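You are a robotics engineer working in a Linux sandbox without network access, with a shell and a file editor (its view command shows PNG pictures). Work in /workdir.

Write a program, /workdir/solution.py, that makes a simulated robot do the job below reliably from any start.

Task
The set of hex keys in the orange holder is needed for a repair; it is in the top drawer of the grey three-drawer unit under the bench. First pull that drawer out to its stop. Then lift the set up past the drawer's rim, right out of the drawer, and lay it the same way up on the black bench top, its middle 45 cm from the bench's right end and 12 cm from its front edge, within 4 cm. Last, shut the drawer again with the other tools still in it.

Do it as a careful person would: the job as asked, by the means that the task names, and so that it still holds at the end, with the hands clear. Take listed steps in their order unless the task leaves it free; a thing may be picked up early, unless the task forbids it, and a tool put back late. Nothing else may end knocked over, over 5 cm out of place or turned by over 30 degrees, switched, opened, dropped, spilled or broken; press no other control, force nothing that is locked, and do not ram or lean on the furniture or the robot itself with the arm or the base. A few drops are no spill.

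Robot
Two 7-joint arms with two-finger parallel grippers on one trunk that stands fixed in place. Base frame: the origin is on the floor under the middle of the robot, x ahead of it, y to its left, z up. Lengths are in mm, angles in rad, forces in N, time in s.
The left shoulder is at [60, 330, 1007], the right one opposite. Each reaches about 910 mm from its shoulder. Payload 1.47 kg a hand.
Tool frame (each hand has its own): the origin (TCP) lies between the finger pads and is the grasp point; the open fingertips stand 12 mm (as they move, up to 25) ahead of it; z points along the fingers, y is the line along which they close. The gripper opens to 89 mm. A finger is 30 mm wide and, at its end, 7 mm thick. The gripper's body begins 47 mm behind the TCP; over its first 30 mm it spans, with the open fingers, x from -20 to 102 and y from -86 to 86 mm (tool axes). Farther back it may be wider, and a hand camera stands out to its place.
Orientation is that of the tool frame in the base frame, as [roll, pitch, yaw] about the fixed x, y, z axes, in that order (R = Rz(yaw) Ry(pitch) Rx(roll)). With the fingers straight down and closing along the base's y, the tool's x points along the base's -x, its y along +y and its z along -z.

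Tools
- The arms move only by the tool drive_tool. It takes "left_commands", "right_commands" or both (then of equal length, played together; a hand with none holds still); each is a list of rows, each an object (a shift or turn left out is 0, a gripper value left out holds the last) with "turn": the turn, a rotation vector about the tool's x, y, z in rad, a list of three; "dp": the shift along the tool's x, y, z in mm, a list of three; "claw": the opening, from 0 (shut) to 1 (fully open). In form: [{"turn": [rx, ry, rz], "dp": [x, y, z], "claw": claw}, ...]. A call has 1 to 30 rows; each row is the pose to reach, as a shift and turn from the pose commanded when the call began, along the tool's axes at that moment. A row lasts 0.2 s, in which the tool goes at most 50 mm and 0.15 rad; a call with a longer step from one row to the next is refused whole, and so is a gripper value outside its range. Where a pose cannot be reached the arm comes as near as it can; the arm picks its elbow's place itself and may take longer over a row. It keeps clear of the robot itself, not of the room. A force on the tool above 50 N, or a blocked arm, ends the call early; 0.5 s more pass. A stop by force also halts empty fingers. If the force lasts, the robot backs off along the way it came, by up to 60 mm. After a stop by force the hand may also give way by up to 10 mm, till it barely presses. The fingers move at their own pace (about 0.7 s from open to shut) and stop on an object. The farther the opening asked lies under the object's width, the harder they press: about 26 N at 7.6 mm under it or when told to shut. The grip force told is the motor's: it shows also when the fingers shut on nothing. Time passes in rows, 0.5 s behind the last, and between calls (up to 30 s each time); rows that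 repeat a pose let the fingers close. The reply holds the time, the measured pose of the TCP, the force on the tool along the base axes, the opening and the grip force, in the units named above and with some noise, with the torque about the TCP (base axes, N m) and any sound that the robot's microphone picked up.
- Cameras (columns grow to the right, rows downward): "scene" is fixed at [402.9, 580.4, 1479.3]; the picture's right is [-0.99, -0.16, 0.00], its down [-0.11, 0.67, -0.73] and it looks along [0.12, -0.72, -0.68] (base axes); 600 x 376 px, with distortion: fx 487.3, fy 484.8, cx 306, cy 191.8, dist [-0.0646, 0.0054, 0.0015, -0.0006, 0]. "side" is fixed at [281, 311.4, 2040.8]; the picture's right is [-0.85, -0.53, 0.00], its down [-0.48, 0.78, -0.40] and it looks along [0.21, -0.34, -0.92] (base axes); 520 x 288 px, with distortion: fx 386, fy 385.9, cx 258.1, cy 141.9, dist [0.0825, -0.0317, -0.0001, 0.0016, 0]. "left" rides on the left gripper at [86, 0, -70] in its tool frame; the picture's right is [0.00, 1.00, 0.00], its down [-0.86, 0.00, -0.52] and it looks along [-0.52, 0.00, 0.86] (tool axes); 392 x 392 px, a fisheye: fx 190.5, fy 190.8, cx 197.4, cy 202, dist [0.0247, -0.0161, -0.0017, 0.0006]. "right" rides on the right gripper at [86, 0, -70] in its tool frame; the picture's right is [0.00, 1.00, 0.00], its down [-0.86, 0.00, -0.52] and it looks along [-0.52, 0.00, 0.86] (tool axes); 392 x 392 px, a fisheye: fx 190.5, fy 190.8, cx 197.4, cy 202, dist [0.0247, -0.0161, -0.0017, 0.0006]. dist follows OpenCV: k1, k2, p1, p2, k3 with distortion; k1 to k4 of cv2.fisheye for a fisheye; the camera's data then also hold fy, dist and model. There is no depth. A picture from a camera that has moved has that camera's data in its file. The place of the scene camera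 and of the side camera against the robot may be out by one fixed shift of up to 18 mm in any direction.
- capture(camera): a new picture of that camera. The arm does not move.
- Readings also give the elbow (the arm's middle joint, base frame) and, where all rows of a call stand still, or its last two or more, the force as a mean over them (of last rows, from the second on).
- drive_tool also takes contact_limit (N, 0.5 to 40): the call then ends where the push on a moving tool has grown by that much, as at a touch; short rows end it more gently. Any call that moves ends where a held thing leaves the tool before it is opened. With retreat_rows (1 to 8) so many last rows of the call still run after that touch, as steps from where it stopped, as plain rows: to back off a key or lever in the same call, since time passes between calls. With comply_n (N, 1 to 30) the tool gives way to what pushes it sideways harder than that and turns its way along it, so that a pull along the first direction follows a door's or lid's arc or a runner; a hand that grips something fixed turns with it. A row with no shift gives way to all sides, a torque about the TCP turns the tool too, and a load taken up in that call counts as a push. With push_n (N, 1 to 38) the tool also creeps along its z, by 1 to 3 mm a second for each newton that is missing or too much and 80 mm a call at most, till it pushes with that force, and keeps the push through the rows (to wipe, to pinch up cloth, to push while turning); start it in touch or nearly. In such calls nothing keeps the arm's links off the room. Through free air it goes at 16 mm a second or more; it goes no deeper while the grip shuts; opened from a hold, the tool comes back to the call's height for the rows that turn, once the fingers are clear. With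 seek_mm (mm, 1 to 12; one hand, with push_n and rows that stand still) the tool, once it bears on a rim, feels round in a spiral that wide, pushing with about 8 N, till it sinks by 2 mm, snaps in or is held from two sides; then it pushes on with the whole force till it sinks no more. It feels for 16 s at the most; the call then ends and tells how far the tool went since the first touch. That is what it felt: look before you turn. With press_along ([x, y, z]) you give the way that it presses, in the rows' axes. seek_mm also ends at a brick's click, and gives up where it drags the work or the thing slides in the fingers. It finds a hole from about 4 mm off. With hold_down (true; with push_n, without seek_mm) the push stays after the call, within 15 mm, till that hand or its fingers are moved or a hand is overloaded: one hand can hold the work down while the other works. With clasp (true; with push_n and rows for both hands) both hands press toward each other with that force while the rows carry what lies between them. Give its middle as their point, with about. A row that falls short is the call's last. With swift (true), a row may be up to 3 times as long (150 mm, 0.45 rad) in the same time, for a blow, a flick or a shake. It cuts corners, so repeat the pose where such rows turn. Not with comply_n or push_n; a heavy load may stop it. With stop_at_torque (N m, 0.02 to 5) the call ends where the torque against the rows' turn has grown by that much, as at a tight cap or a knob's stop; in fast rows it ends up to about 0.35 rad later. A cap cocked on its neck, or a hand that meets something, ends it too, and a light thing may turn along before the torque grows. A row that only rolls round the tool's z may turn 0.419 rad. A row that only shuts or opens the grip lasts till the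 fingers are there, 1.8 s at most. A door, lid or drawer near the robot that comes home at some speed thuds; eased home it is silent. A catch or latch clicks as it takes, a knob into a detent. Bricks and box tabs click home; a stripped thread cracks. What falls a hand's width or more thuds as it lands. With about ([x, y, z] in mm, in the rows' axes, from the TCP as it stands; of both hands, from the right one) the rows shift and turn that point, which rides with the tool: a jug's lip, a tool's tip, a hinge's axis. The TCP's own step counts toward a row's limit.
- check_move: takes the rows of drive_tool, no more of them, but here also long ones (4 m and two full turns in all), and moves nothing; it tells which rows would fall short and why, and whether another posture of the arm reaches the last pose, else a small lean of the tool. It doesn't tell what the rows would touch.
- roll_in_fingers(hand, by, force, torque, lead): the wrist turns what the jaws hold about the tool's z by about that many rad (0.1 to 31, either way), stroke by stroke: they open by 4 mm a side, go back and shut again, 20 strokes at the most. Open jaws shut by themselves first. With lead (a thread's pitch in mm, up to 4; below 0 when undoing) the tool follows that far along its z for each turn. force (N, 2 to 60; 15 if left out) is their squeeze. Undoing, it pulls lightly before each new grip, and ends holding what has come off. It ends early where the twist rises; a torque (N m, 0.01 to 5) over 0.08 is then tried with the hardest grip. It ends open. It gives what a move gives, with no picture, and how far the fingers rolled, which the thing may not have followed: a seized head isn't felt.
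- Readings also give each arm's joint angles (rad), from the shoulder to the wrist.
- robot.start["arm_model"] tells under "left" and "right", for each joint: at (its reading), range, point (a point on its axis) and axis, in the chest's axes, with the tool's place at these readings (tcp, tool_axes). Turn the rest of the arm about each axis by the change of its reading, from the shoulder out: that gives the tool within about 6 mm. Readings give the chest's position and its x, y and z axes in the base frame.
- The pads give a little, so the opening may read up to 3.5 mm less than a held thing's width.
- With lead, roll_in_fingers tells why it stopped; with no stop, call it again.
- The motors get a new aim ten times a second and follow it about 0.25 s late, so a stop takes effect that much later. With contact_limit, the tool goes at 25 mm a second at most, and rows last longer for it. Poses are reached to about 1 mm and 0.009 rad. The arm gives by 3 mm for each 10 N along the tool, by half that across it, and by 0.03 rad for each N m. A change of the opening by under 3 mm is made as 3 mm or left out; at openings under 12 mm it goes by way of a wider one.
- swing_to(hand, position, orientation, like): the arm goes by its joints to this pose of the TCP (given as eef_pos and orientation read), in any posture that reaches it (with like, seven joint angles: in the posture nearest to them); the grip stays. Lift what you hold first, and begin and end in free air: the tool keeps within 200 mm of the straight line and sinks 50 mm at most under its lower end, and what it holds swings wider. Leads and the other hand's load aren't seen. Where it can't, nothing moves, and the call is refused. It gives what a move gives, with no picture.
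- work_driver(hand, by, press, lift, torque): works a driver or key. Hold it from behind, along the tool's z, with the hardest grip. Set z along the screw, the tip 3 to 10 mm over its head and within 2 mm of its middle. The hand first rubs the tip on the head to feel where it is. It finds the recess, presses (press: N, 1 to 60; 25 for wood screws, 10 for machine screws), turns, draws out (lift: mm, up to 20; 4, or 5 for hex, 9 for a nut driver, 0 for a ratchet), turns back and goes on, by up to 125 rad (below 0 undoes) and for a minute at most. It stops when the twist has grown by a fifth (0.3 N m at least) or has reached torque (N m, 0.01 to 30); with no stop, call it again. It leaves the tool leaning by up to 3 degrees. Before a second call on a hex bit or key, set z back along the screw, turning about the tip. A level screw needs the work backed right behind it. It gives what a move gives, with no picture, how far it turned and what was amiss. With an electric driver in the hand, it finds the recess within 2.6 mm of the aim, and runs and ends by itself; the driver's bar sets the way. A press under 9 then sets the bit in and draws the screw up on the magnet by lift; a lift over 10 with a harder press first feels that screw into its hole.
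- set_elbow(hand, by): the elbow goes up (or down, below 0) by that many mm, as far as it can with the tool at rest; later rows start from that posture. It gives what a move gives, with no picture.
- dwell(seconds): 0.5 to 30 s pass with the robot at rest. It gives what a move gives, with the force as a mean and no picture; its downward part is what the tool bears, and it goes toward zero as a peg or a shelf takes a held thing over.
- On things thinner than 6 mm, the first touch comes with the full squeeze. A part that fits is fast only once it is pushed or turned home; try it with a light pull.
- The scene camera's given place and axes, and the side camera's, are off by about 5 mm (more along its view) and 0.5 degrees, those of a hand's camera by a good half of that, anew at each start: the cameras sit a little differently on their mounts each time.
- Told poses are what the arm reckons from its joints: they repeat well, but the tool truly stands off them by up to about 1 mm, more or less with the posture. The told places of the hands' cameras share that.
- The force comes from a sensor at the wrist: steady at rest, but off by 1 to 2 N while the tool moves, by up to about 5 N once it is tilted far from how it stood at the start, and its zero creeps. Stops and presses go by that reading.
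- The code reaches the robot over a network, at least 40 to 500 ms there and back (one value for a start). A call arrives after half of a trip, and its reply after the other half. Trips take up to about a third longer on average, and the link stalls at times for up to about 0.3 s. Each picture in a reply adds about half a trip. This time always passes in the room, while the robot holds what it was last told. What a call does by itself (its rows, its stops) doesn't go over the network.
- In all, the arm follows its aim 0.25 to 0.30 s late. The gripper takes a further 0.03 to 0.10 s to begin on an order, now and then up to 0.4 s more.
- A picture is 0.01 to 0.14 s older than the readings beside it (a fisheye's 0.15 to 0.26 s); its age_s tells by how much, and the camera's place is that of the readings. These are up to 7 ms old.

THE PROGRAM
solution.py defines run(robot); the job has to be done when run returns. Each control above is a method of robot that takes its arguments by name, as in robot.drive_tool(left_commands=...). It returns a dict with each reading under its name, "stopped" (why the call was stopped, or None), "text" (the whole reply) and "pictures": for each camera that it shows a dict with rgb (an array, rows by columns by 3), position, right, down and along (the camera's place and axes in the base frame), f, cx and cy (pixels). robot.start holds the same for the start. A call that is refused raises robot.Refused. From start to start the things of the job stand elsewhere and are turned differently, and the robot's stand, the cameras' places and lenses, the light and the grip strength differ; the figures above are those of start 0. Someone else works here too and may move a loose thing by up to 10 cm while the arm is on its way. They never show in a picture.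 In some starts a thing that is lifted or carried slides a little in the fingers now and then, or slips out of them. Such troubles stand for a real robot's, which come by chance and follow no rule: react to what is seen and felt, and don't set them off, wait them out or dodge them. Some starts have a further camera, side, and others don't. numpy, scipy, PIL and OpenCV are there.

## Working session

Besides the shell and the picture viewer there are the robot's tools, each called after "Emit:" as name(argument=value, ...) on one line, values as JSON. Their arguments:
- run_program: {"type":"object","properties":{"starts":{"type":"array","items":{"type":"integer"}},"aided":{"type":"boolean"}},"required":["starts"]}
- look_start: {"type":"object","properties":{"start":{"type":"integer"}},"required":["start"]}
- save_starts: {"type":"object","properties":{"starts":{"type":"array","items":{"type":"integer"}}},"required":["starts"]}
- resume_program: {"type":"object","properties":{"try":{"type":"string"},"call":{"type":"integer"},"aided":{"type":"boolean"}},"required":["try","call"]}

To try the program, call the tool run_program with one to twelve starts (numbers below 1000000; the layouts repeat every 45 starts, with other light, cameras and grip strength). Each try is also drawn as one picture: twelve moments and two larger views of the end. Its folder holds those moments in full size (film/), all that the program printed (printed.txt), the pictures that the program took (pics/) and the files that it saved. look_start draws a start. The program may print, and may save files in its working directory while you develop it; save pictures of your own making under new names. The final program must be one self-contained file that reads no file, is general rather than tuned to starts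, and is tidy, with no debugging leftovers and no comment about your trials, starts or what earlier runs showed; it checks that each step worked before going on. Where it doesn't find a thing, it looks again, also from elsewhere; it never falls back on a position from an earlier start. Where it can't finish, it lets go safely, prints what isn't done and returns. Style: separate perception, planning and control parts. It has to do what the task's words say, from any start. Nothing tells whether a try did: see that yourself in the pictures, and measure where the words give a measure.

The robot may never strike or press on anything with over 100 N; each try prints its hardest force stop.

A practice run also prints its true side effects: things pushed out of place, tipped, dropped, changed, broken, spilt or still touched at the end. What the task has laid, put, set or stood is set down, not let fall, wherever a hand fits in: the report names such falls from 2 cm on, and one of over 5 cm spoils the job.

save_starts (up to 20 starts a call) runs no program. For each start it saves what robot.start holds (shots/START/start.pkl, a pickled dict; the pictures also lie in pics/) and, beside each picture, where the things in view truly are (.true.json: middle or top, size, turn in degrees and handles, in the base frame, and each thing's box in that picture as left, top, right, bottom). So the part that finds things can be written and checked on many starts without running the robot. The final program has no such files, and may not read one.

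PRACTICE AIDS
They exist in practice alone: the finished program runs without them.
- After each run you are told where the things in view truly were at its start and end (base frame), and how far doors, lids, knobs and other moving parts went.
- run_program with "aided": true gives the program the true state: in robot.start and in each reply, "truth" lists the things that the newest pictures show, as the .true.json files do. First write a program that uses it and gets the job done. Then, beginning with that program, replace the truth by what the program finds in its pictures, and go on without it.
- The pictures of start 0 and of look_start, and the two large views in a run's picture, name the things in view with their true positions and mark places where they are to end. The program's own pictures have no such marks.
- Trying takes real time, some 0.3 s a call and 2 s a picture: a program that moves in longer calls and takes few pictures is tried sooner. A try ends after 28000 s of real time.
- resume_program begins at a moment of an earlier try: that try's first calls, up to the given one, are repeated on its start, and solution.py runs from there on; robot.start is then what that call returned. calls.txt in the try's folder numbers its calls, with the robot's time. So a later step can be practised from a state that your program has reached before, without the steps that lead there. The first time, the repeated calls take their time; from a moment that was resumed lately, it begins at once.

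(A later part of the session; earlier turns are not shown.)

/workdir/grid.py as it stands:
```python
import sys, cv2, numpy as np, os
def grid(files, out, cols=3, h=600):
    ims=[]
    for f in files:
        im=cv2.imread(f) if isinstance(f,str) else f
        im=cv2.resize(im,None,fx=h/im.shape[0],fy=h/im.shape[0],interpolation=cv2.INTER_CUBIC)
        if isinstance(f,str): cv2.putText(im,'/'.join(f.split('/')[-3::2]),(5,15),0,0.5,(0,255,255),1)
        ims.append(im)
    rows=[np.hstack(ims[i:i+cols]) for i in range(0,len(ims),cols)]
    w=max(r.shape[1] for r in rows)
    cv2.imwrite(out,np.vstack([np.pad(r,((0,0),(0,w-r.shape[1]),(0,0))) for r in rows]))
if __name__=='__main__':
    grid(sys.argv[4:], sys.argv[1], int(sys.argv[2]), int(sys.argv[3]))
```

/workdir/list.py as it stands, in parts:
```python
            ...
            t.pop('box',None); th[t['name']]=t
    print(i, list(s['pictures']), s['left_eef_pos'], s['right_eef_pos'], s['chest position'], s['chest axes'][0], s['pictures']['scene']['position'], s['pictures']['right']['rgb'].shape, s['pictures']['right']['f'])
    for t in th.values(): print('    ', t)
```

View /workdir/tmp/g.png

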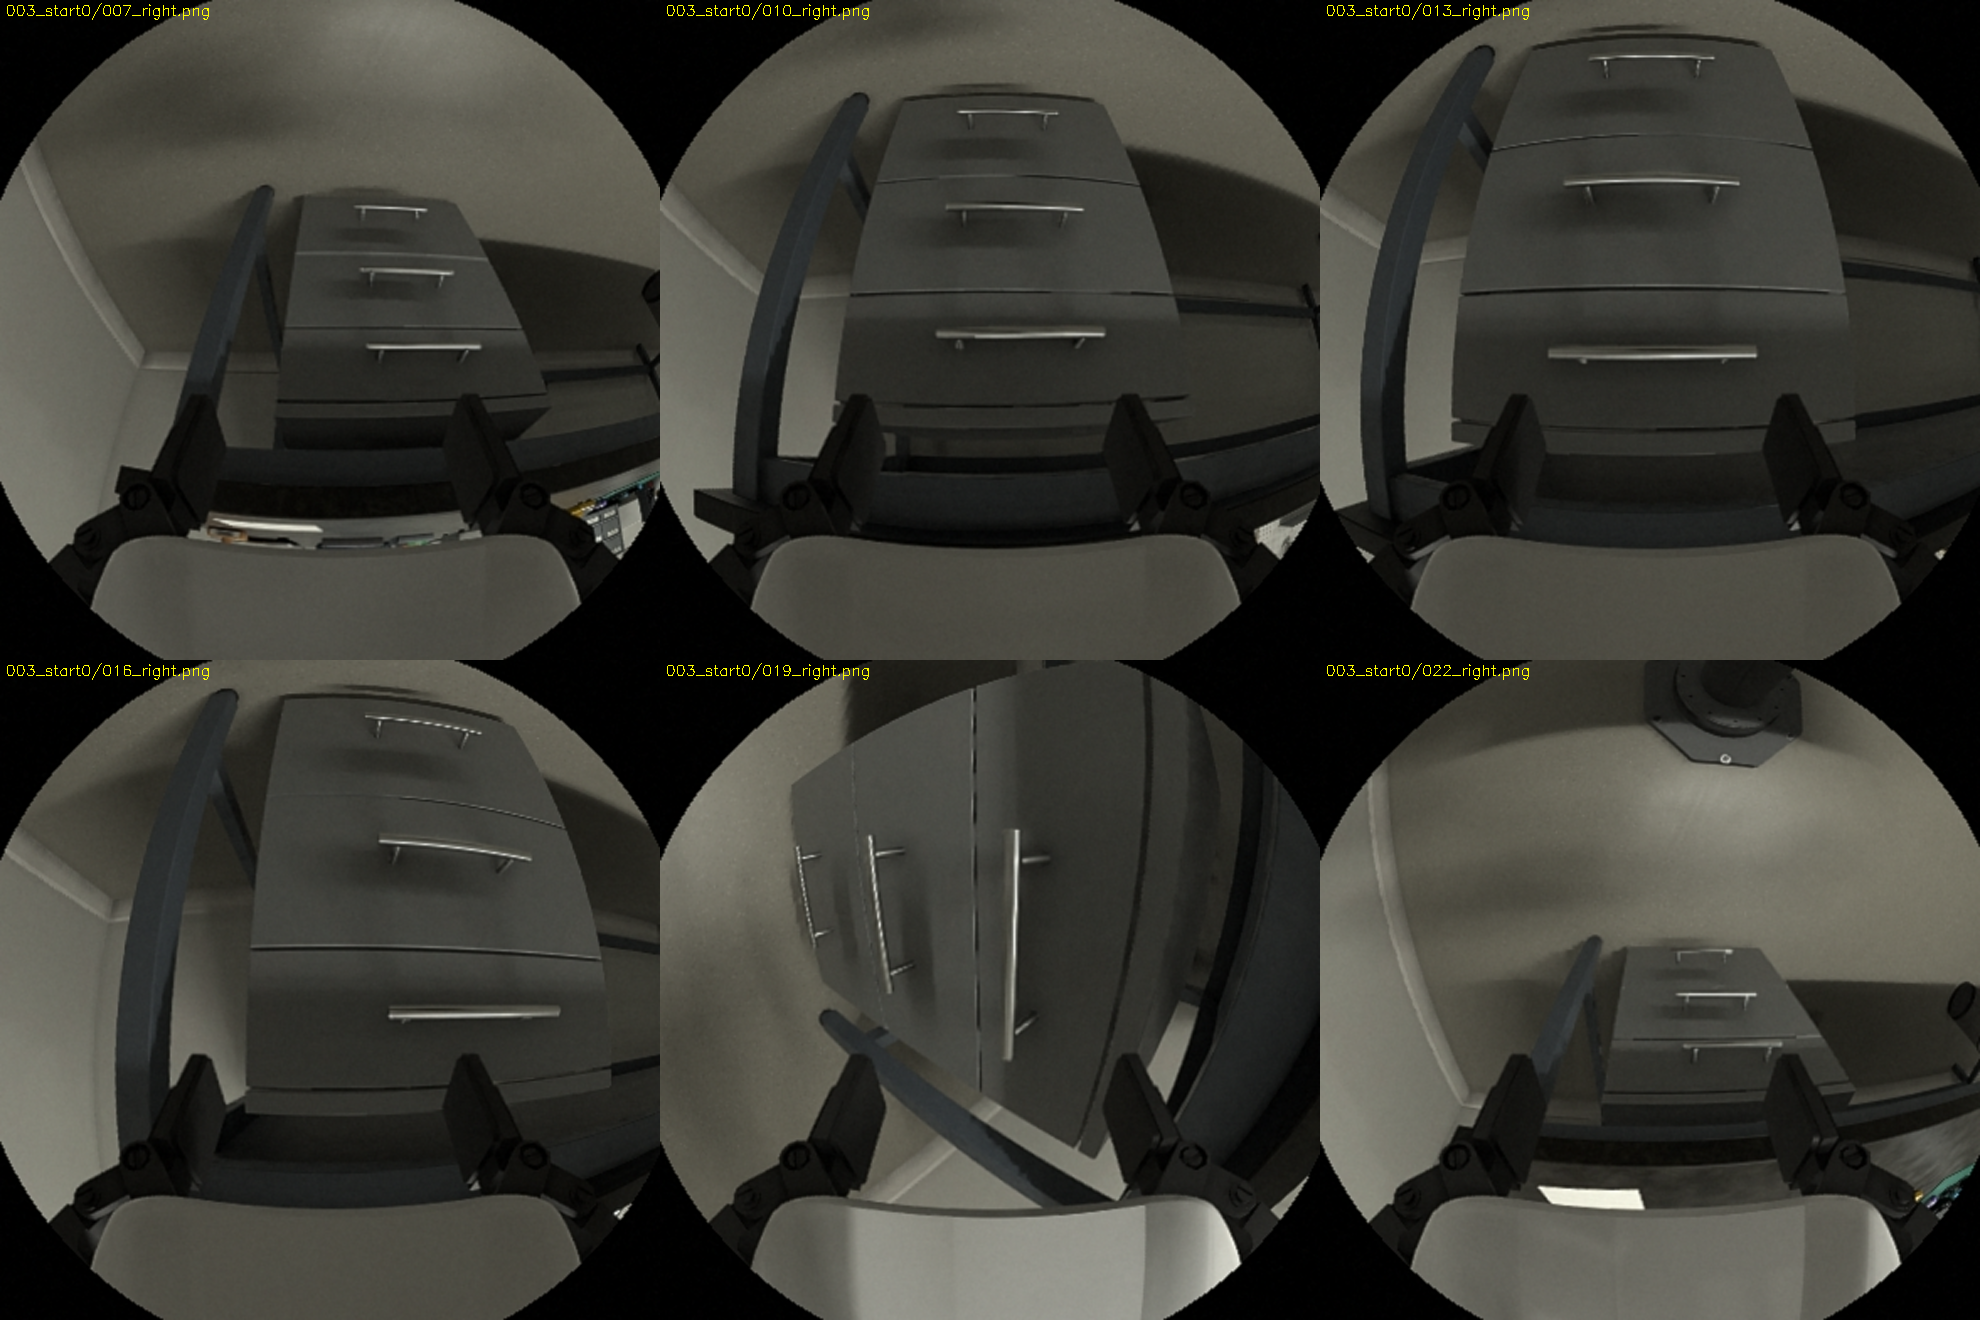

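```bash
cd /workdir; cat > dev.py <<'E'
import json, cv2, numpy as np
class Cam:
    def __init__(s, d):
        s.p=np.array(d['position'],float); s.R=np.array([d['right'],d['down'],d['along']],float)
        u,_,v=np.linalg.svd(s.R); s.R=u@v
        s.K=np.array([[d['f'],0,d['cx']],[0,d.get('fy',d['f']),d['cy']],[0,0,1.]]); s.d=np.array(d.get('dist',[0]*5),float); s.fish=d.get('model')=='fisheye'
        s.rgb=d.get('rgb')
    def proj(s,P):
        P=np.asarray(P,float); c=(P-s.p)@s.R.T
        if s.fish:
            r=np.hypot(c[...,0],c[...,1]); t=np.arctan2(r,c[...,2]); k=s.d
            td=t*(1+k[0]*t**2+k[1]*t**4+k[2]*t**6+k[3]*t**8); xy=c[...,:2]*(td/np.maximum(r,1e-9))[...,None]
        else:
            x=c[...,0]/c[...,2]; y=c[...,1]/c[...,2]; r2=x*x+y*y; k1,k2,p1,p2,k3=s.d
            f=1+k1*r2+k2*r2**2+k3*r2**3
            xy=np.stack([x*f+2*p1*x*y+p2*(r2+2*x*x), y*f+p1*(r2+2*y*y)+2*p2*x*y],-1)
        return xy*[s.K[0,0],s.K[1,1]]+s.K[:2,2]
    def ray(s,uv):
        uv=np.asarray(uv,float).reshape(-1,1,2)
        xy=(cv2.fisheye.undistortPoints(uv,s.K,s.d) if s.fish else cv2.undistortPoints(uv,s.K,s.d)).reshape(-1,2)
        d=np.c_[xy,np.ones(len(xy))]@s.R
        return d/np.linalg.norm(d,axis=1,keepdims=True)
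    def onz(s,uv,z,ax=2):
        d=s.ray(uv); return s.p+d*((z-s.p[ax])/d[:,ax])[:,None]
def load(f):
    f=f.rsplit('.png',1)[0]
    d=json.load(open(f+'.json')); d['rgb']=cv2.imread(f+'.png')[...,::-1].copy(); return d
def tri(obs):
    A=np.zeros((3,3)); b=np.zeros(3)
    for c,uv in obs:
        d=c.ray(uv)[0]; M=np.eye(3)-np.outer(d,d); A+=M; b+=M@c.p
    P=np.linalg.solve(A,b)
    return P.round(1),[float(np.linalg.norm(c.proj(P)-uv).round(1)) for c,uv in obs]
E
cat > t1.py <<'E'
from dev import *
C=[Cam(load(f'runs/003_start0/pics/0{n}_right')) for n in ['07','10','13','16','19','22']]
def o(*pts):
    ob=[]
    for x,y in pts:
        i=int(x//660)+3*int(y//660); ob.append((C[i],(np.array([x%660,y%660])+.5)*392/660-.5))
    return tri(ob)
print('bar R',o((367,348),(936,335),(1548,354),(389,1014),(1007,1059),(1684,1046)))
print('bar L',o((481,347),(1105,331),(1757,352),(560,1012),(1012,829),(1782,1044)))
print('bar2 R',o((360,270),(946,207),(1564,182),(380,839),(889,993)))
print('bar3 R',o((355,208),(958,113),(1589,60),(365,717),(815,948)))
print('post foot R',o((382,358),(960,348),(1584,362),(406,1021),(1035,1015)))
print('post foot L',o((461,360),(1078,347),(1049,858)))
print('front lower R',o((286,327),(851,295),(1460,295),(251,946),(981,1090)))
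print('front lower L',o((521,329),(1173,295),(1845,293),(601,959)))
print('front upper R',o((278,402),(835,403),(1451,420),(246,1088),(1078,1147)))
print('top R',o((833,420),(1451,440),(245,1112),(1092,1158)))
print('top L',o((1855,440),(611,1088)))
print('bench corner top',o((695,515),(115,492)),o((695,489),(121,466)))
S=Cam(load('start0/pics/000_scene')); D=Cam(load('start0/pics/000_side'))
print('plate',tri([(S,(458,168)),(D,(399,136))]))
print(S.onz([(458,168),(487,370),(580,150)],740), D.onz([(399,136),(318,285)],740))
print('corner',tri([(S,(243,104)),(D,(265,65))]))
E
python3 t1.py
```

```text
bar R (array([ 740.1, -153.9,  572.1]), [0.4, 0.6, 0.2, 0.6, 0.3, 0.5])
bar L (array([740.3,  13.6, 570.8]), [0.2, 1.3, 0.6, 0.6, 1.6, 0.5])
bar2 R (array([ 740.3, -154.6,  408.1]), [1.1, 0.6, 0.8, 0.2, 0.7])
bar3 R (array([ 741.7, -154.1,  182.6]), [1.4, 1.1, 0.9, 0.9, 0.3])
post foot R (array([ 771. , -131.2,  573.9]), [2.7, 1.9, 1.4, 1.5, 2.8])
post foot L (array([772.8,  -7.2, 574.2]), [1.5, 0.3, 3.0])
front lower R (array([ 782.4, -275.8,  502.4]), [1.8, 1.0, 1.4, 1.0, 1.1])
front lower L (array([777.5, 131.4, 504.1]), [0.6, 0.1, 1.3, 1.0])
front upper R (array([ 782.4, -276.1,  636. ]), [1.6, 1.1, 0.6, 1.1, 1.6])
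top R (array([ 782.7, -277.8,  657.4]), [0.5, 0.3, 0.8, 0.6])
top L (array([788.4, 143.4, 661.2]), [0.4, 0.3])
bench corner top (array([ 719.1, -442.4,  795.4]), [1.3, 1.4]) (array([ 721. , -443.3,  763.1]), [1.6, 1.6])
plate (array([ 134.8, -571.6,  554.9]), [0.3, 0.2])
[[ 187.78611726 -340.64180515  740.        ]
 [ 172.91883785  170.15898612  740.        ]
 [-125.56423352 -464.71517922  740.        ]] [[ 153.74114298 -461.85289945  740.        ]
 [ 162.90588824  146.45162581  740.        ]]
corner (array([ 720.9, -435.1,  800.1]), [3.3, 2.2])
```

```bash
cd /workdir; cat > solution.py <<'E'
import numpy as np, pickle
from scipy.spatial.transform import Rotation as Rot
UP=np.array([0,0,1.])
class H:
    def __init__(s, robot, h): s.r=robot; s.h=h; s.last=robot.start
    def pose(s): return np.array(s.last[s.h+'_eef_pos']), Rot.from_euler('xyz', s.last[s.h+'_orientation']).as_matrix()
    def log(s,t):
        r=s.last; h=s.h
        print(t, r['time'], r['stopped'], r[h+'_eef_pos'], 'F',r[h+'_contact_force'],'T',r[h+'_ft_torque'], r[h+'_opening'], r[h+'_gripper_force'], r[h+'_joint angles'], [l for l in r['text'].split('\n') if not l.startswith(('left','right','chest','time'))], [t.get('now') for t in r['truth'] if 'top drawer' in t['name']])
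    def swing(s,p,R,**k):
        s.last=s.r.swing_to(hand=s.h,position=list(map(float,p)),orientation=list(Rot.from_matrix(R).as_euler('xyz')),**k); s.log('swing')
    def move(s,p,R=None,step=25,claw=None,**k):
        p0,R0=s.pose(); R=R0 if R is None else R
        dp=R0.T@(np.array(p)-p0); w=Rot.from_matrix(R0.T@R).as_rotvec()
        n=int(max(1,np.ceil(np.linalg.norm(dp)/step),np.ceil(np.linalg.norm(w)/.12)))
        rows=[{'dp':list(dp*i/n),'turn':list(w*i/n)} for i in range(1,n+1)]
        if claw is not None:
            for r in rows: r['claw']=claw
        s.last=s.r.drive_tool(**{s.h+'_commands':rows},**k); s.log('move')
    def claw(s,c):
        s.last=s.r.drive_tool(**{s.h+'_commands':[{'claw':c}]}); s.log('claw')
def frame(z,x):
    z=z/np.linalg.norm(z); x=x-z*(x@z); x=x/np.linalg.norm(x); return np.c_[x,np.cross(z,x),z]
def run(robot):
    t=[t for t in robot.start['truth'] if 'top drawer' in t['name']][0]
    hd=np.array(t['handles'][0]); out=np.array(t['axis']); out/=np.linalg.norm(out); left=np.cross(out,UP)
    a=H(robot,'right')
    tl=np.radians(50); z=-out*np.sin(tl)-UP*np.cos(tl)
    R=frame(z,-left)
    a.claw(0.36)
    a.swing(hd-z*120,R)
    a.move(hd-z*50); robot.capture(camera='right'); robot.capture(camera='side')
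    a.move(hd-z*8,contact_limit=8); robot.capture(camera='right')
    a.claw(0); robot.capture(camera='right')
    p,_=a.pose()
    a.move(p+out*15,step=3)
    a.move(p+out*50,step=5)
    a.move(p+out*150,step=10,comply_n=8)
    a.move(p+out*250,step=10,comply_n=8)
    robot.capture(camera='scene'); robot.capture(camera='side')
    a.claw(0.36)
    p,_=a.pose(); a.move(p-z*50); a.move(p-z*50+UP*120)
    robot.capture(camera='right')
    R=frame(-UP,out)
    a.swing(hd+out*250+UP*250,R); robot.capture(camera='right')
    R=frame(-UP,-left)
    top=hd+out*(250-44)+UP*66
    a.swing(top+UP*100,R); a.claw(0.55); robot.capture(camera='right')
    a.move(top+UP*0,contact_limit=8); robot.capture(camera='right')
    a.claw(0); robot.capture(camera='right')
    p,_=a.pose()
    a.move(p+out*170,step=10,comply_n=8)
    a.move(p+out*230,step=3,contact_limit=15)
    robot.capture(camera='scene'); robot.capture(camera='side')
    a.claw(0.55); p,_=a.pose(); a.move(p+UP*120)
    a.claw(1)
    R=frame(-UP,out)
    a.swing(hd+out*250+UP*250,R); robot.capture(camera='right')
    a.move(hd+out*200+UP*150); robot.capture(camera='right')
    R=frame(-UP+out*.4,out)
    a.move(hd+out*230+UP*130,R); print(robot.capture(camera='right')['truth'])
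    robot.capture(camera='scene'); robot.capture(camera='side')
E
```

```text
(no output)
```

Emit:
run_program(starts=[0], aided=true)

```text
start 0: the program ran to its end; ended at 56 s after 43 calls; force stops 2, the hardest at 58 N; side effects: none; picture: runs/004_start0/film.png
truly, at the start (base frame, mm): top drawer unit drawer middle [981.0, -70.0, 554.0], slid to 0.0 (shut 0.0, open 455.0); right bench end top [870.0, -200.0, 800.0], turned -90.0 degrees
truly, at the end (base frame, mm): top drawer unit drawer middle [981.0, -70.0, 554.0], slid to 0.0 (shut 0.0, open 455.0); right bench end top [870.0, -200.0, 800.0], turned -90.0 degrees; repair ticket middle [820.0, -280.0, 800.0], turned -85.0 degrees
truly, parts that move: top drawer unit drawer slides from 0 (shut) to 455 (open) mm: 0 at the start, 0 to 0 on the way, 0 at the end; charge button slides from 0 (shut) to 2 (open) mm: -0 at the start, -0 to -0 on the way, -0 at the end
ardest at 58 N'] [0.0]
claw 31.4 None [535.9, -70.0, 736.0] F [0.0, -0.2, -0.3] T [0.03, 0.01, 0.01] 48.8 0.1 [2.613, -1.292, -1.833, 1.838, -1.358, 1.251, 2.812] ['stops so far: 2, the hardest at 58 N'] [0.0]
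move 36.0 None [535.7, -69.7, 635.6] F [0.3, 0.0, -0.2] T [0.0, 0.03, 0.01] 48.8 0.0 [2.69, -1.429, -2.004, 1.759, -1.501, 1.119, 2.834] ['stops so far: 2, the hardest at 58 N'] [0.0]
claw 37.3 None [535.9, -69.8, 635.8] F [0.2, -0.1, -0.2] T [0.02, 0.02, 0.01] 0.0 19.2 [2.69, -1.428, -2.004, 1.759, -1.501, 1.119, 2.834] ['stops so far: 2, the hardest at 58 N'] [0.0]
move 41.4 None [372.6, -71.5, 635.9] F [0.3, 0.1, -0.3] T [-0.01, 0.05, 0.0] 0.0 19.3 [2.323, -1.977, -1.806, 2.306, -2.026, 1.672, 3.074] ['stops so far: 2, the hardest at 58 N'] [0.0]
move 42.4 None [370.6, -72.0, 635.2] F [0.1, 0.1, -0.3] T [-0.01, 0.01, 0.01] 0.0 19.9 [2.307, -2.018, -1.803, 2.314, -2.051, 1.705, 3.063] ['stops so far: 2, the hardest at 58 N'] [0.0]
claw 43.7 None [370.7, -72.1, 635.1] F [0.2, 0.0, -0.4] T [-0.01, 0.02, 0.0] 49.3 0.0 [2.307, -2.016, -1.803, 2.313, -2.051, 1.705, 3.063] ['stops so far: 2, the hardest at 58 N'] [0.0]
move 44.8 None [371.5, -73.2, 671.0] F [0.2, 0.1, -0.3] T [-0.02, 0.02, 0.01] 49.3 0.1 [2.316, -2.021, -1.705, 2.346, -1.981, 1.784, 3.06] ['stops so far: 2, the hardest at 58 N'] [0.0]
claw 46.0 None [371.4, -73.2, 671.0] F [0.2, -0.2, -0.2] T [0.04, 0.03, 0.0] 88.8 0.0 [2.316, -2.021, -1.705, 2.346, -1.981, 1.784, 3.06] ['stops so far: 2, the hardest at 58 N'] [0.0]
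swing 52.5 None [491.7, -69.6, 820.3] F [0.2, -0.2, -0.2] T [0.03, 0.03, 0.0] 88.8 0.0 [2.653, -0.67, -2.002, 2.04, -0.771, 0.946, -2.077] ['stops so far: 2, the hardest at 58 N'] [0.0]
move 54.1 None [542.3, -70.1, 719.5] F [0.6, 0.1, 0.2] T [0.0, 0.09, 0.01] 88.8 0.1 [2.848, -0.937, -2.25, 1.841, -0.962, 0.869, -2.056] ['stops so far: 2, the hardest at 58 N'] [0.0]
move 55.6 None [512.3, -69.9, 700.5] F [-0.2, 0.3, 0.4] T [-0.04, -0.06, 0.03] 88.8 0.0 [2.901, -1.131, -2.22, 1.576, -0.691, 1.213, -2.279] ['stops so far: 2, the hardest at 58 N'] [0.0]
[{'name': 'top drawer unit drawer', 'centre': [981.0, -70.0, 554.0], 'handles': [[742.0, -70.0, 570.0]], 'moves': 'slides', 'axis': [-1.0, 0.0, 0.0], 'now': 0.0, 'shut_open': [0.0, 455.0]}, {'name': 'right bench end', 'top': [870.0, -200.0, 800.0], 'size': [400.0, 220.0], 'yaw': -90.0}, {'name': 'repair ticket', 'centre': [820.0, -280.0, 800.0], 'size': [127.0, 76.0, 0.0], 'yaw': -85.0, 'tilt': 0, 'foot_top_z': [800.0, 800.0]}]
```

```bash
cd /workdir; head -16 runs/004_start0/printed.txt; ls runs/004_start0/pics/*.png | head -12;  python3 grid.py tmp/g.png 3 500 $(ls runs/004_start0/pics/*.png | sed -n 5,10p)
```

```text
claw 1.2 None [407.5, -218.9, 1064.5] F [0.1, -0.2, 0.0] T [0.02, 0.02, 0.0] 31.7 0.1 [1.363, -0.613, -0.782, 2.121, -0.419, 1.492, -2.426] [] [0.0]
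swing 4.0 stopped (right hand): the force on the tool passed its limit at 50 N (the readings are from after the stop); the commanded pose is now the measured one [694.3, -59.4, 800.2] F [-0.5, -1.2, 2.4] T [0.02, -0.03, 0.03] 32.0 0.8 [1.365, 1.215, -1.141, 1.834, -0.672, -0.127, -2.449] ['stops so far: 1, the hardest at 50 N', 'stopped (right hand): the force on the tool passed its limit at 50 N (the readings are from after the stop); the commanded pose is now the measured one'] [0.0]
move 5.4 stopped in row 3 (right hand): the force on the tool passed its limit at 58 N (the readings are from after the stop); the commanded pose is now the measured one [693.3, -57.1, 794.8] F [-4.0, -0.6, 3.6] T [-0.05, -0.11, -0.07] 39.7 1.7 [1.415, 1.318, -1.199, 1.836, -0.634, -0.14, -2.367] ['stops so far: 2, the hardest at 58 N', 'stopped in row 3 (right hand): the force on the tool passed its limit at 58 N (the readings are from after the stop); the commanded pose is now the measured one'] [0.0]
move 6.6 stopped in row 1 (right hand): the force on the tool changed by as much as was asked; the commanded pose now lies on the row's line, as far along as the tool got [692.8, -57.3, 794.5] F [-1.3, 1.0, 1.7] T [-0.03, -0.11, 0.01] 39.2 1.4 [1.419, 1.321, -1.203, 1.838, -0.639, -0.145, -2.36] ['stops so far: 2, the hardest at 58 N', "stopped in row 1 (right hand): the force on the tool changed by as much as was asked; the commanded pose now lies on the row's line, as far along as the tool got"] [0.0]
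claw 7.9 None [692.7, -60.5, 802.8] F [-9.6, -4.0, 12.6] T [0.11, -0.33, 0.05] 0.0 20.0 [1.433, 1.325, -1.223, 1.855, -0.634, -0.154, -2.351] ['stops so far: 2, the hardest at 58 N'] [0.0]
move 9.8 None [677.9, -57.8, 795.5] F [0.0, -0.3, -0.1] T [0.04, -0.02, 0.05] 0.0 19.4 [1.47, 1.321, -1.222, 1.897, -0.641, -0.164, -2.34] ['stops so far: 2, the hardest at 58 N'] [0.0]
move 12.0 None [643.4, -60.3, 802.0] F [0.2, -0.6, -0.1] T [0.05, 0.0, 0.07] 0.0 20.0 [1.592, 1.312, -1.264, 2.03, -0.648, -0.19, -2.311] ['stops so far: 2, the hardest at 58 N'] [0.0]
move 14.8 None [542.9, -61.3, 803.7] F [-0.2, -0.7, -0.1] T [0.04, -0.03, 0.08] 0.0 20.0 [1.932, 1.292, -1.316, 2.337, -0.654, -0.185, -2.224] ['stops so far: 2, the hardest at 58 N'] [0.0]
move 17.6 None [442.5, -60.4, 803.5] F [0.0, -0.4, -0.1] T [0.05, -0.02, 0.05] 0.0 19.8 [2.285, 1.187, -1.325, 2.566, -0.661, -0.042, -2.147] ['stops so far: 2, the hardest at 58 N'] [0.0]
claw 18.8 None [442.6, -59.2, 803.4] F [-0.1, -0.4, -0.1] T [0.04, -0.03, 0.06] 32.0 0.0 [2.283, 1.183, -1.325, 2.564, -0.661, -0.037, -2.149] ['stops so far: 2, the hardest at 58 N'] [0.0]
move 19.9 None [404.7, -60.3, 835.1] F [0.3, -0.4, -0.4] T [0.03, -0.04, 0.06] 32.0 0.1 [2.484, 1.037, -1.428, 2.658, -0.686, 0.101, -2.19] ['stops so far: 2, the hardest at 58 N'] [0.0]
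move 21.5 None [403.6, -58.8, 955.9] F [0.0, -0.1, -0.4] T [0.0, -0.06, 0.01] 32.0 0.0 [2.824, 0.799, -1.89, 2.66, -0.714, 0.363, -2.512] ['stops so far: 2, the hardest at 58 N'] [0.0]
swing 24.0 None [492.0, -70.4, 819.4] F [0.3, -0.2, 0.0] T [0.03, 0.04, 0.01] 32.0 0.1 [2.651, -0.67, -2.004, 2.042, -0.778, 0.944, -2.065] ['stops so far: 2, the hardest at 58 N'] [0.0]
swing 30.3 None [535.8, -70.0, 736.0] F [0.1, -0.3, 0.1] T [0.04, 0.01, 0.01] 32.0 0.1 [2.613, -1.293, -1.833, 1.838, -1.358, 1.251, 2.812] ['stops so far: 2, the hardest at 58 N'] [0.0]
claw 31.4 None [535.9, -70.0, 736.0] F [0.0, -0.2, -0.3] T [0.03, 0.01, 0.01] 48.8 0.1 [2.613, -1.292, -1.833, 1.838, -1.358, 1.251, 2.812] ['stops so far: 2, the hardest at 58 N'] [0.0]
move 36.0 None [535.7, -69.7, 635.6] F [0.3, 0.0, -0.2] T [0.0, 0.03, 0.01] 48.8 0.0 [2.69, -1.429, -2.004, 1.759, -1.501, 1.119, 2.834] ['stops so far: 2, the hardest at 58 N'] [0.0]
runs/004_start0/pics/000_left.png
runs/004_start0/pics/000_right.png
runs/004_start0/pics/000_scene.png
runs/004_start0/pics/000_side.png
runs/004_start0/pics/005_right.png
runs/004_start0/pics/006_side.png
runs/004_start0/pics/008_right.png
runs/004_start0/pics/010_right.png
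runs/004_start0/pics/017_scene.png
runs/004_start0/pics/018_side.png
runs/004_start0/pics/022_right.png
runs/004_start0/pics/025_right.png
```

View /workdir/tmp/g.png

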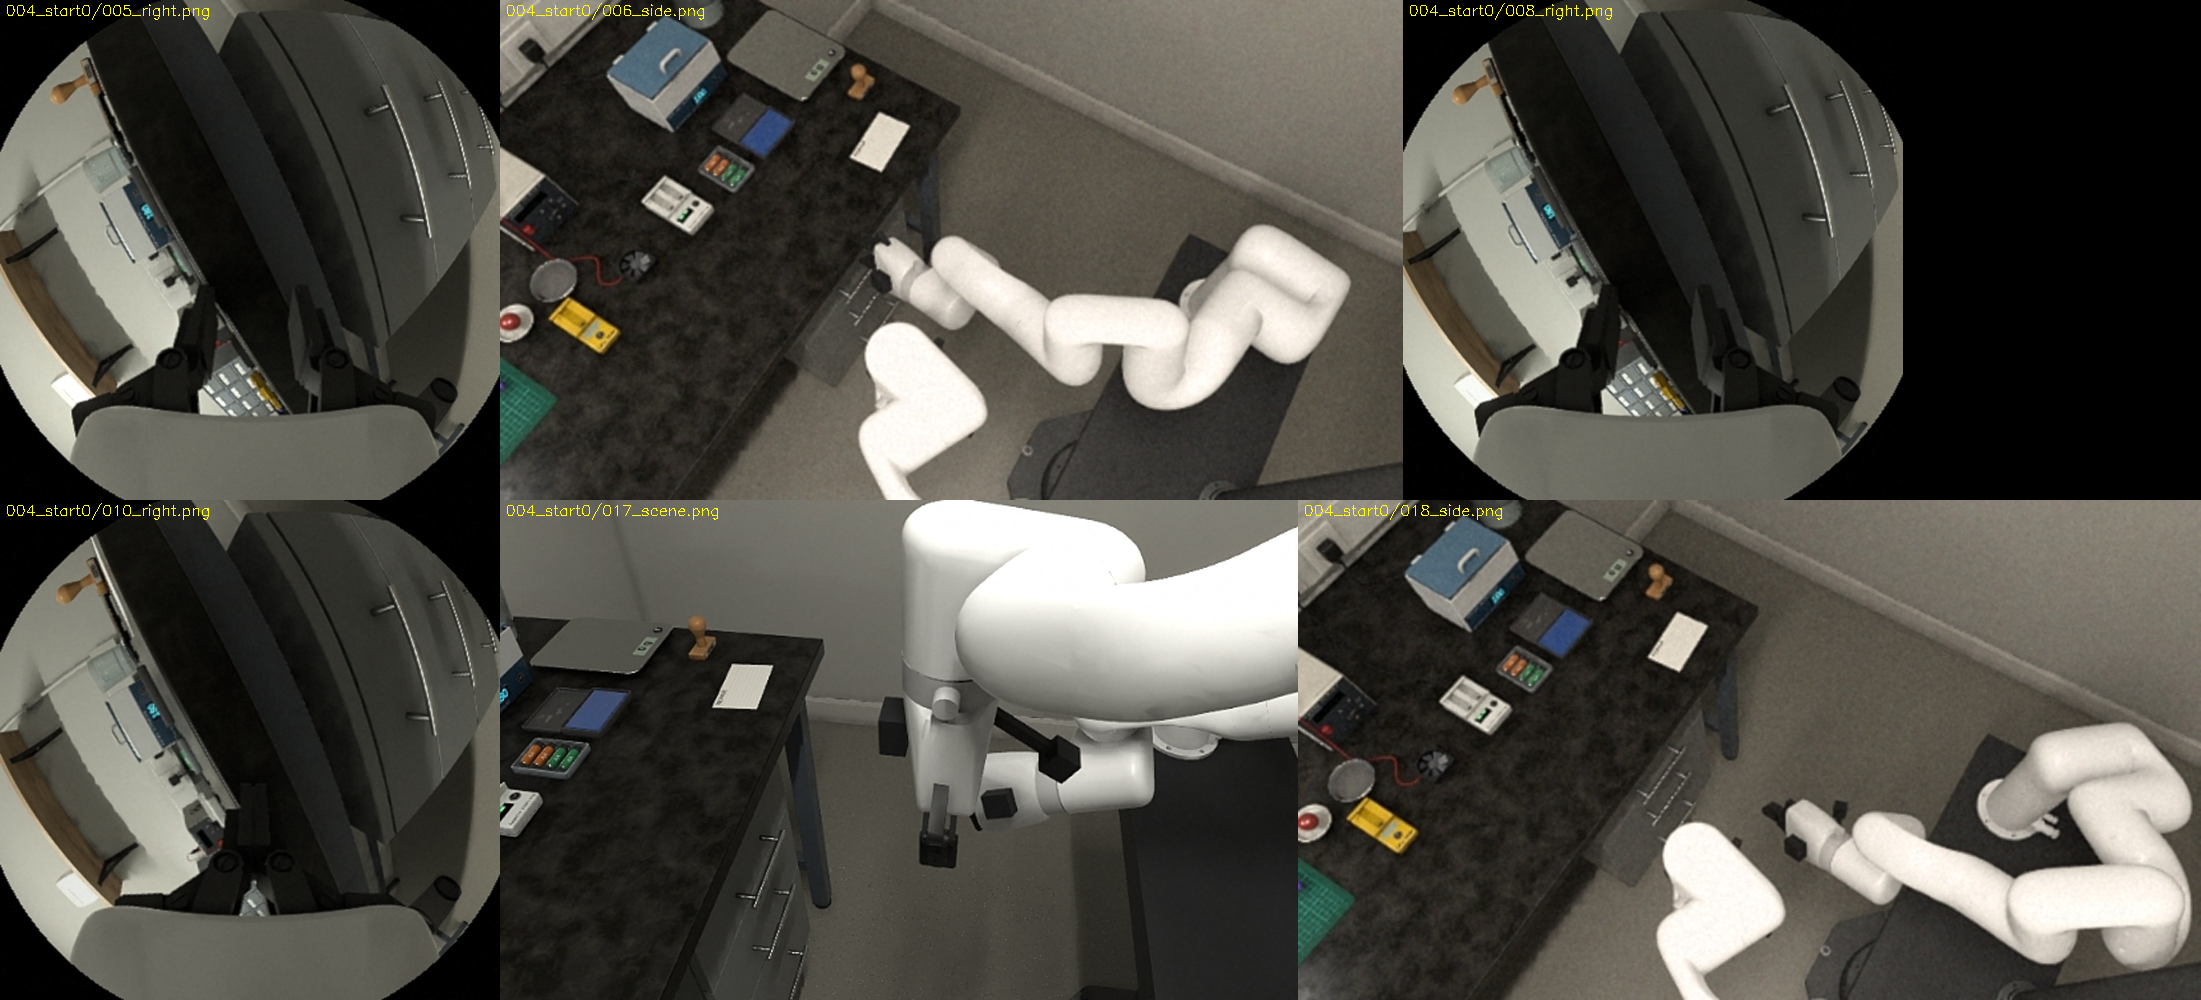

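```bash
cd /workdir; cat > kin.py <<'E'
import numpy as np, pickle
from scipy.spatial.transform import Rotation as Rot
def rodr(a, t):
    K=np.array([[0,-a[2],a[1]],[a[2],0,-a[0]],[-a[1],a[0],0]])
    return np.eye(3)+np.sin(t)[...,None,None]*K+(1-np.cos(t))[...,None,None]*(K@K)
class Arm:
    def __init__(s,start,h):
        m=start['arm_model'][h]; c=np.array(start['chest position']); A=np.array(start['chest axes']).T
        s.at=np.array(m['at']); s.lim=np.array(m['range']); s.pt=np.array(m['point'])@A.T+c; s.ax=np.array(m['axis'])@A.T; s.ax/=np.linalg.norm(s.ax,axis=1,keepdims=True)
        s.tcp=A@np.array(m['tcp'])+c; s.R=A@np.array(m['tool_axes']).T
    def chain(s,q):
        q=np.asarray(q,float); R=np.broadcast_to(np.eye(3),q.shape[:-1]+(3,3)); t=np.zeros(q.shape[:-1]+(3,)); out=[]
        for i in range(7):
            r=rodr(s.ax[i],q[...,i]-s.at[i]); t=t+np.einsum('...ij,...j->...i',R,s.pt[i]-r@s.pt[i]); R=R@r; out.append((R,t))
        return out
    def fk(s,q):
        ch=s.chain(q); R,t=ch[-1]; p=R@s.tcp+t
        ax=np.stack([Ri@s.ax[i] for i,(Ri,ti) in enumerate(ch)],-2); pt=np.stack([Ri@s.pt[i]+ti for i,(Ri,ti) in enumerate(ch)],-2)
        J=np.concatenate([np.cross(ax,p[...,None,:]-pt),ax],-1).swapaxes(-1,-2)
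        return p,R@s.R,J,pt,ax
E
cat > t2.py <<'E'
from kin import *
import re
np.set_printoptions(precision=3,suppress=True,linewidth=150)
s=pickle.load(open('shots/0/start.pkl','rb'))
for h in ['left','right']:
    a=Arm(s,h); p,R,J,pt,ax=a.fk(np.zeros(7)); print(h,p,R,pt,ax,sep='\n')
L=[l for l in open('runs/004_start0/printed.txt') if l.startswith(('move','swing','claw'))]
D=[]
for l in L:
    v=re.findall(r'\[[-0-9., ]+\]',l); D.append((l.split()[0],np.array(eval(v[0])),np.array(eval(v[3]))))
for (k0,p0,q0),(k1,p1,q1) in zip(D,D[1:]):
    if k1!='move': continue
    P0,R0,*_=a.fk(q0); P1,R1,*_=a.fk(q1); q=q0.copy(); w=Rot.from_matrix(R0.T@R1).as_rotvec()
    for u in np.linspace(0,1,50):
        P=P0+u*(P1-P0); Rt=R0@Rot.from_rotvec(w*u).as_matrix()
        for it in range(3):
            p,R,J,*_=a.fk(q); e=np.r_[P-p,Rot.from_matrix(Rt@R.T).as_rotvec()]; q+=np.linalg.pinv(J)@e
    print(P1-p1, q1-q0, q-q1)
E
python3 t2.py
```

```text
left
[ -41.116  330.035 1889.407]
[[-1. -0.  0.]
 [ 0. -1. -0.]
 [ 0. -0.  1.]]
[[  59.966  330.088 1007.1  ]
 [  59.966  330.088 1007.1  ]
 [  59.912  330.048 1300.081]
 [ 112.411  330.022 1300.088]
 [  34.826  329.998 1642.587]
 [  34.826  329.998 1642.587]
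 [ -41.176  330.027 1739.607]]
[[ 0.  0. -1.]
 [ 0.  1. -0.]
 [ 0. -0. -1.]
 [ 0.  1.  0.]
 [ 0.  0. -1.]
 [ 0.  1.  0.]
 [-0.  0. -1.]]
right
[ -41.232 -329.921 1889.491]
[[-1. -0.  0.]
 [ 0. -1. -0.]
 [ 0. -0.  1.]]
[[  59.834 -329.912 1007.1  ]
 [  59.834 -329.912 1007.1  ]
 [  59.848 -329.875 1300.105]
 [ 112.355 -329.904 1300.09 ]
 [  34.796 -329.92  1642.626]
 [  34.796 -329.92  1642.626]
 [ -41.165 -329.942 1739.691]]
[[ 0.  0.  1.]
 [ 0.  1. -0.]
 [-0. -0.  1.]
 [ 0.  1.  0.]
 [-0.  0.  1.]
 [ 0.  1.  0.]
 [ 0. -0.  1.]]
[ 0.502 -1.293 -0.087] [ 0.05   0.103 -0.058  0.002  0.038 -0.013  0.082] [ 0.001  0.001  0.001  0.002  0.016 -0.001 -0.015]
[ 0.135 -0.046  0.36 ] [ 0.004  0.003 -0.004  0.002 -0.005 -0.005  0.007] [ 0.     0.     0.     0.001  0.006 -0.    -0.005]
[ 0.161 -0.476  0.322] [ 0.037 -0.004  0.001  0.042 -0.007 -0.01   0.011] [ 0.     0.     0.001  0.001  0.005 -0.    -0.004]
[ 0.084 -0.301  0.773] [ 0.122 -0.009 -0.042  0.133 -0.007 -0.026  0.029] [ 0.    -0.     0.001  0.001  0.007 -0.    -0.007]
[-0.084 -0.233 -0.088] [ 0.34  -0.02  -0.052  0.307 -0.006  0.005  0.087] [ 0.001 -0.001  0.003  0.003  0.022 -0.    -0.02 ]
[-0.141  0.426 -0.029] [ 0.353 -0.105 -0.009  0.229 -0.007  0.143  0.077] [ 0.002  0.002  0.003  0.003  0.023 -0.002 -0.019]
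[-0.519 -0.046 -0.038] [ 0.201 -0.146 -0.103  0.094 -0.025  0.138 -0.041] [ 0.001  0.003  0.001  0.001  0.012 -0.002 -0.009]
[ 0.115 -0.034  0.218] [ 0.34  -0.238 -0.462  0.002 -0.028  0.262 -0.322] [-0.001  0.003  0.001  0.001  0.005 -0.002 -0.004]
[ 0.278 -0.236  0.169] [ 0.077 -0.137 -0.171 -0.079 -0.143 -0.132  0.022] [-0.003 -0.007  0.007 -0.    -0.007  0.008  0.   ]
[-0.169 -0.087  0.237] [-0.367 -0.549  0.198  0.547 -0.525  0.553  0.24 ] [ 0.238  0.653 -0.224 -0.036  0.351 -0.614  0.148]
[-0.167 -0.07   0.204] [-0.016 -0.041  0.003  0.008 -0.025  0.033 -0.011] [ 0.011  0.04  -0.008 -0.003  0.024 -0.034  0.015]
[0.228 0.112 0.143] [ 0.009 -0.005  0.098  0.033  0.07   0.079 -0.003] [ 0.004  0.023 -0.005 -0.002  0.013 -0.02   0.007]
[ 0.051 -0.212  0.12 ] [ 0.195 -0.267 -0.248 -0.199 -0.191 -0.077  0.021] [ 0.006  0.006 -0.008  0.001  0.008 -0.006 -0.004]
[-0.72   0.663 -0.003] [ 0.053 -0.194  0.03  -0.265  0.271  0.344 -0.223] [-0.004 -0.005  0.007 -0.001 -0.007  0.004  0.004]
```

```bash
cd /workdir; cat > t3.py <<'E'
from kin import *
from dev import *
from grid import grid
import sys
def seg(a,b,r,n): return [(*p,r) for p in np.linspace(a,b,n)]
# zero pose, relative to shoulder
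LINKS={0:seg((0,0,-90),(0,0,0),50,3)+[(0,45,0,52)],
 1:[(0,90,0,52),(0,80,60,48),(0,45,120,48),(0,10,170,48)],
 2:[(5,0,215,48),(30,0,260,48),(52,0,293,50),(52,-35,293,50)],
 3:[(52,-85,293,50),(35,-80,345,44),(10,-55,395,44),(-15,-20,440,44),(-25,0,480,42)],
 4:[(-25,0,510,42),(-25,-25,555,42),(-25,-55,600,40),(-25,-60,635,42)],
 5:[(-25,-10,635,42),(-63,0,635,42),(-101,0,630,44),(-101,0,670,40),(-101,0,705,40)]}
TOOL=[(0,0,-150,42),(0,25,-120,35),(0,-25,-120,35),(0,28,-85,28),(0,-28,-85,28),(0,25,-62,22),(0,-25,-62,22),(86,0,-70,22),(-50,0,-115,22),(0,0,0,3)]
def spheres(a,q):
    ch=a.chain(q); c0=a.chain(np.zeros(7)); out=[]; sh=a.pt[0]
    for i,S in LINKS.items():
        S=np.array(S,float); R0,t0=c0[i]; R,t=ch[i]
        P=(S[:,:3]+sh-t0)@R0@R.T+t; out.append(np.c_[P,S[:,3]])
    p,R,*_=a.fk(q); S=np.array(TOOL,float); out.append(np.c_[S[:,:3]@R.T+p,S[:,3]])
    return np.vstack(out)
ims=[]
for st,cam in [(0,'side'),(0,'scene'),(23,'side'),(23,'scene'),(9,'side'),(15,'side')]:
    s=pickle.load(open(f'shots/{st}/start.pkl','rb')); C=Cam(s['pictures'][cam]); k=2
    im=cv2.resize(C.rgb[...,::-1],None,fx=k,fy=k,interpolation=cv2.INTER_CUBIC)
    for h in ['left','right']:
        a=Arm(s,h)
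        for x in spheres(a,s[h+'_joint angles']):
            uv=C.proj(x[:3]); r=x[3]*C.K[0,0]/((x[:3]-C.p)@C.R[2])
            if r>0 and np.abs(uv).max()<2000: cv2.circle(im,tuple(((uv+.5)*k).astype(int)),int(r*k),(0,0,255),1)
    ims.append(im)
grid(ims,'tmp/g.png',2,560)
E
python3 t3.py
```

```text
(no output)
```

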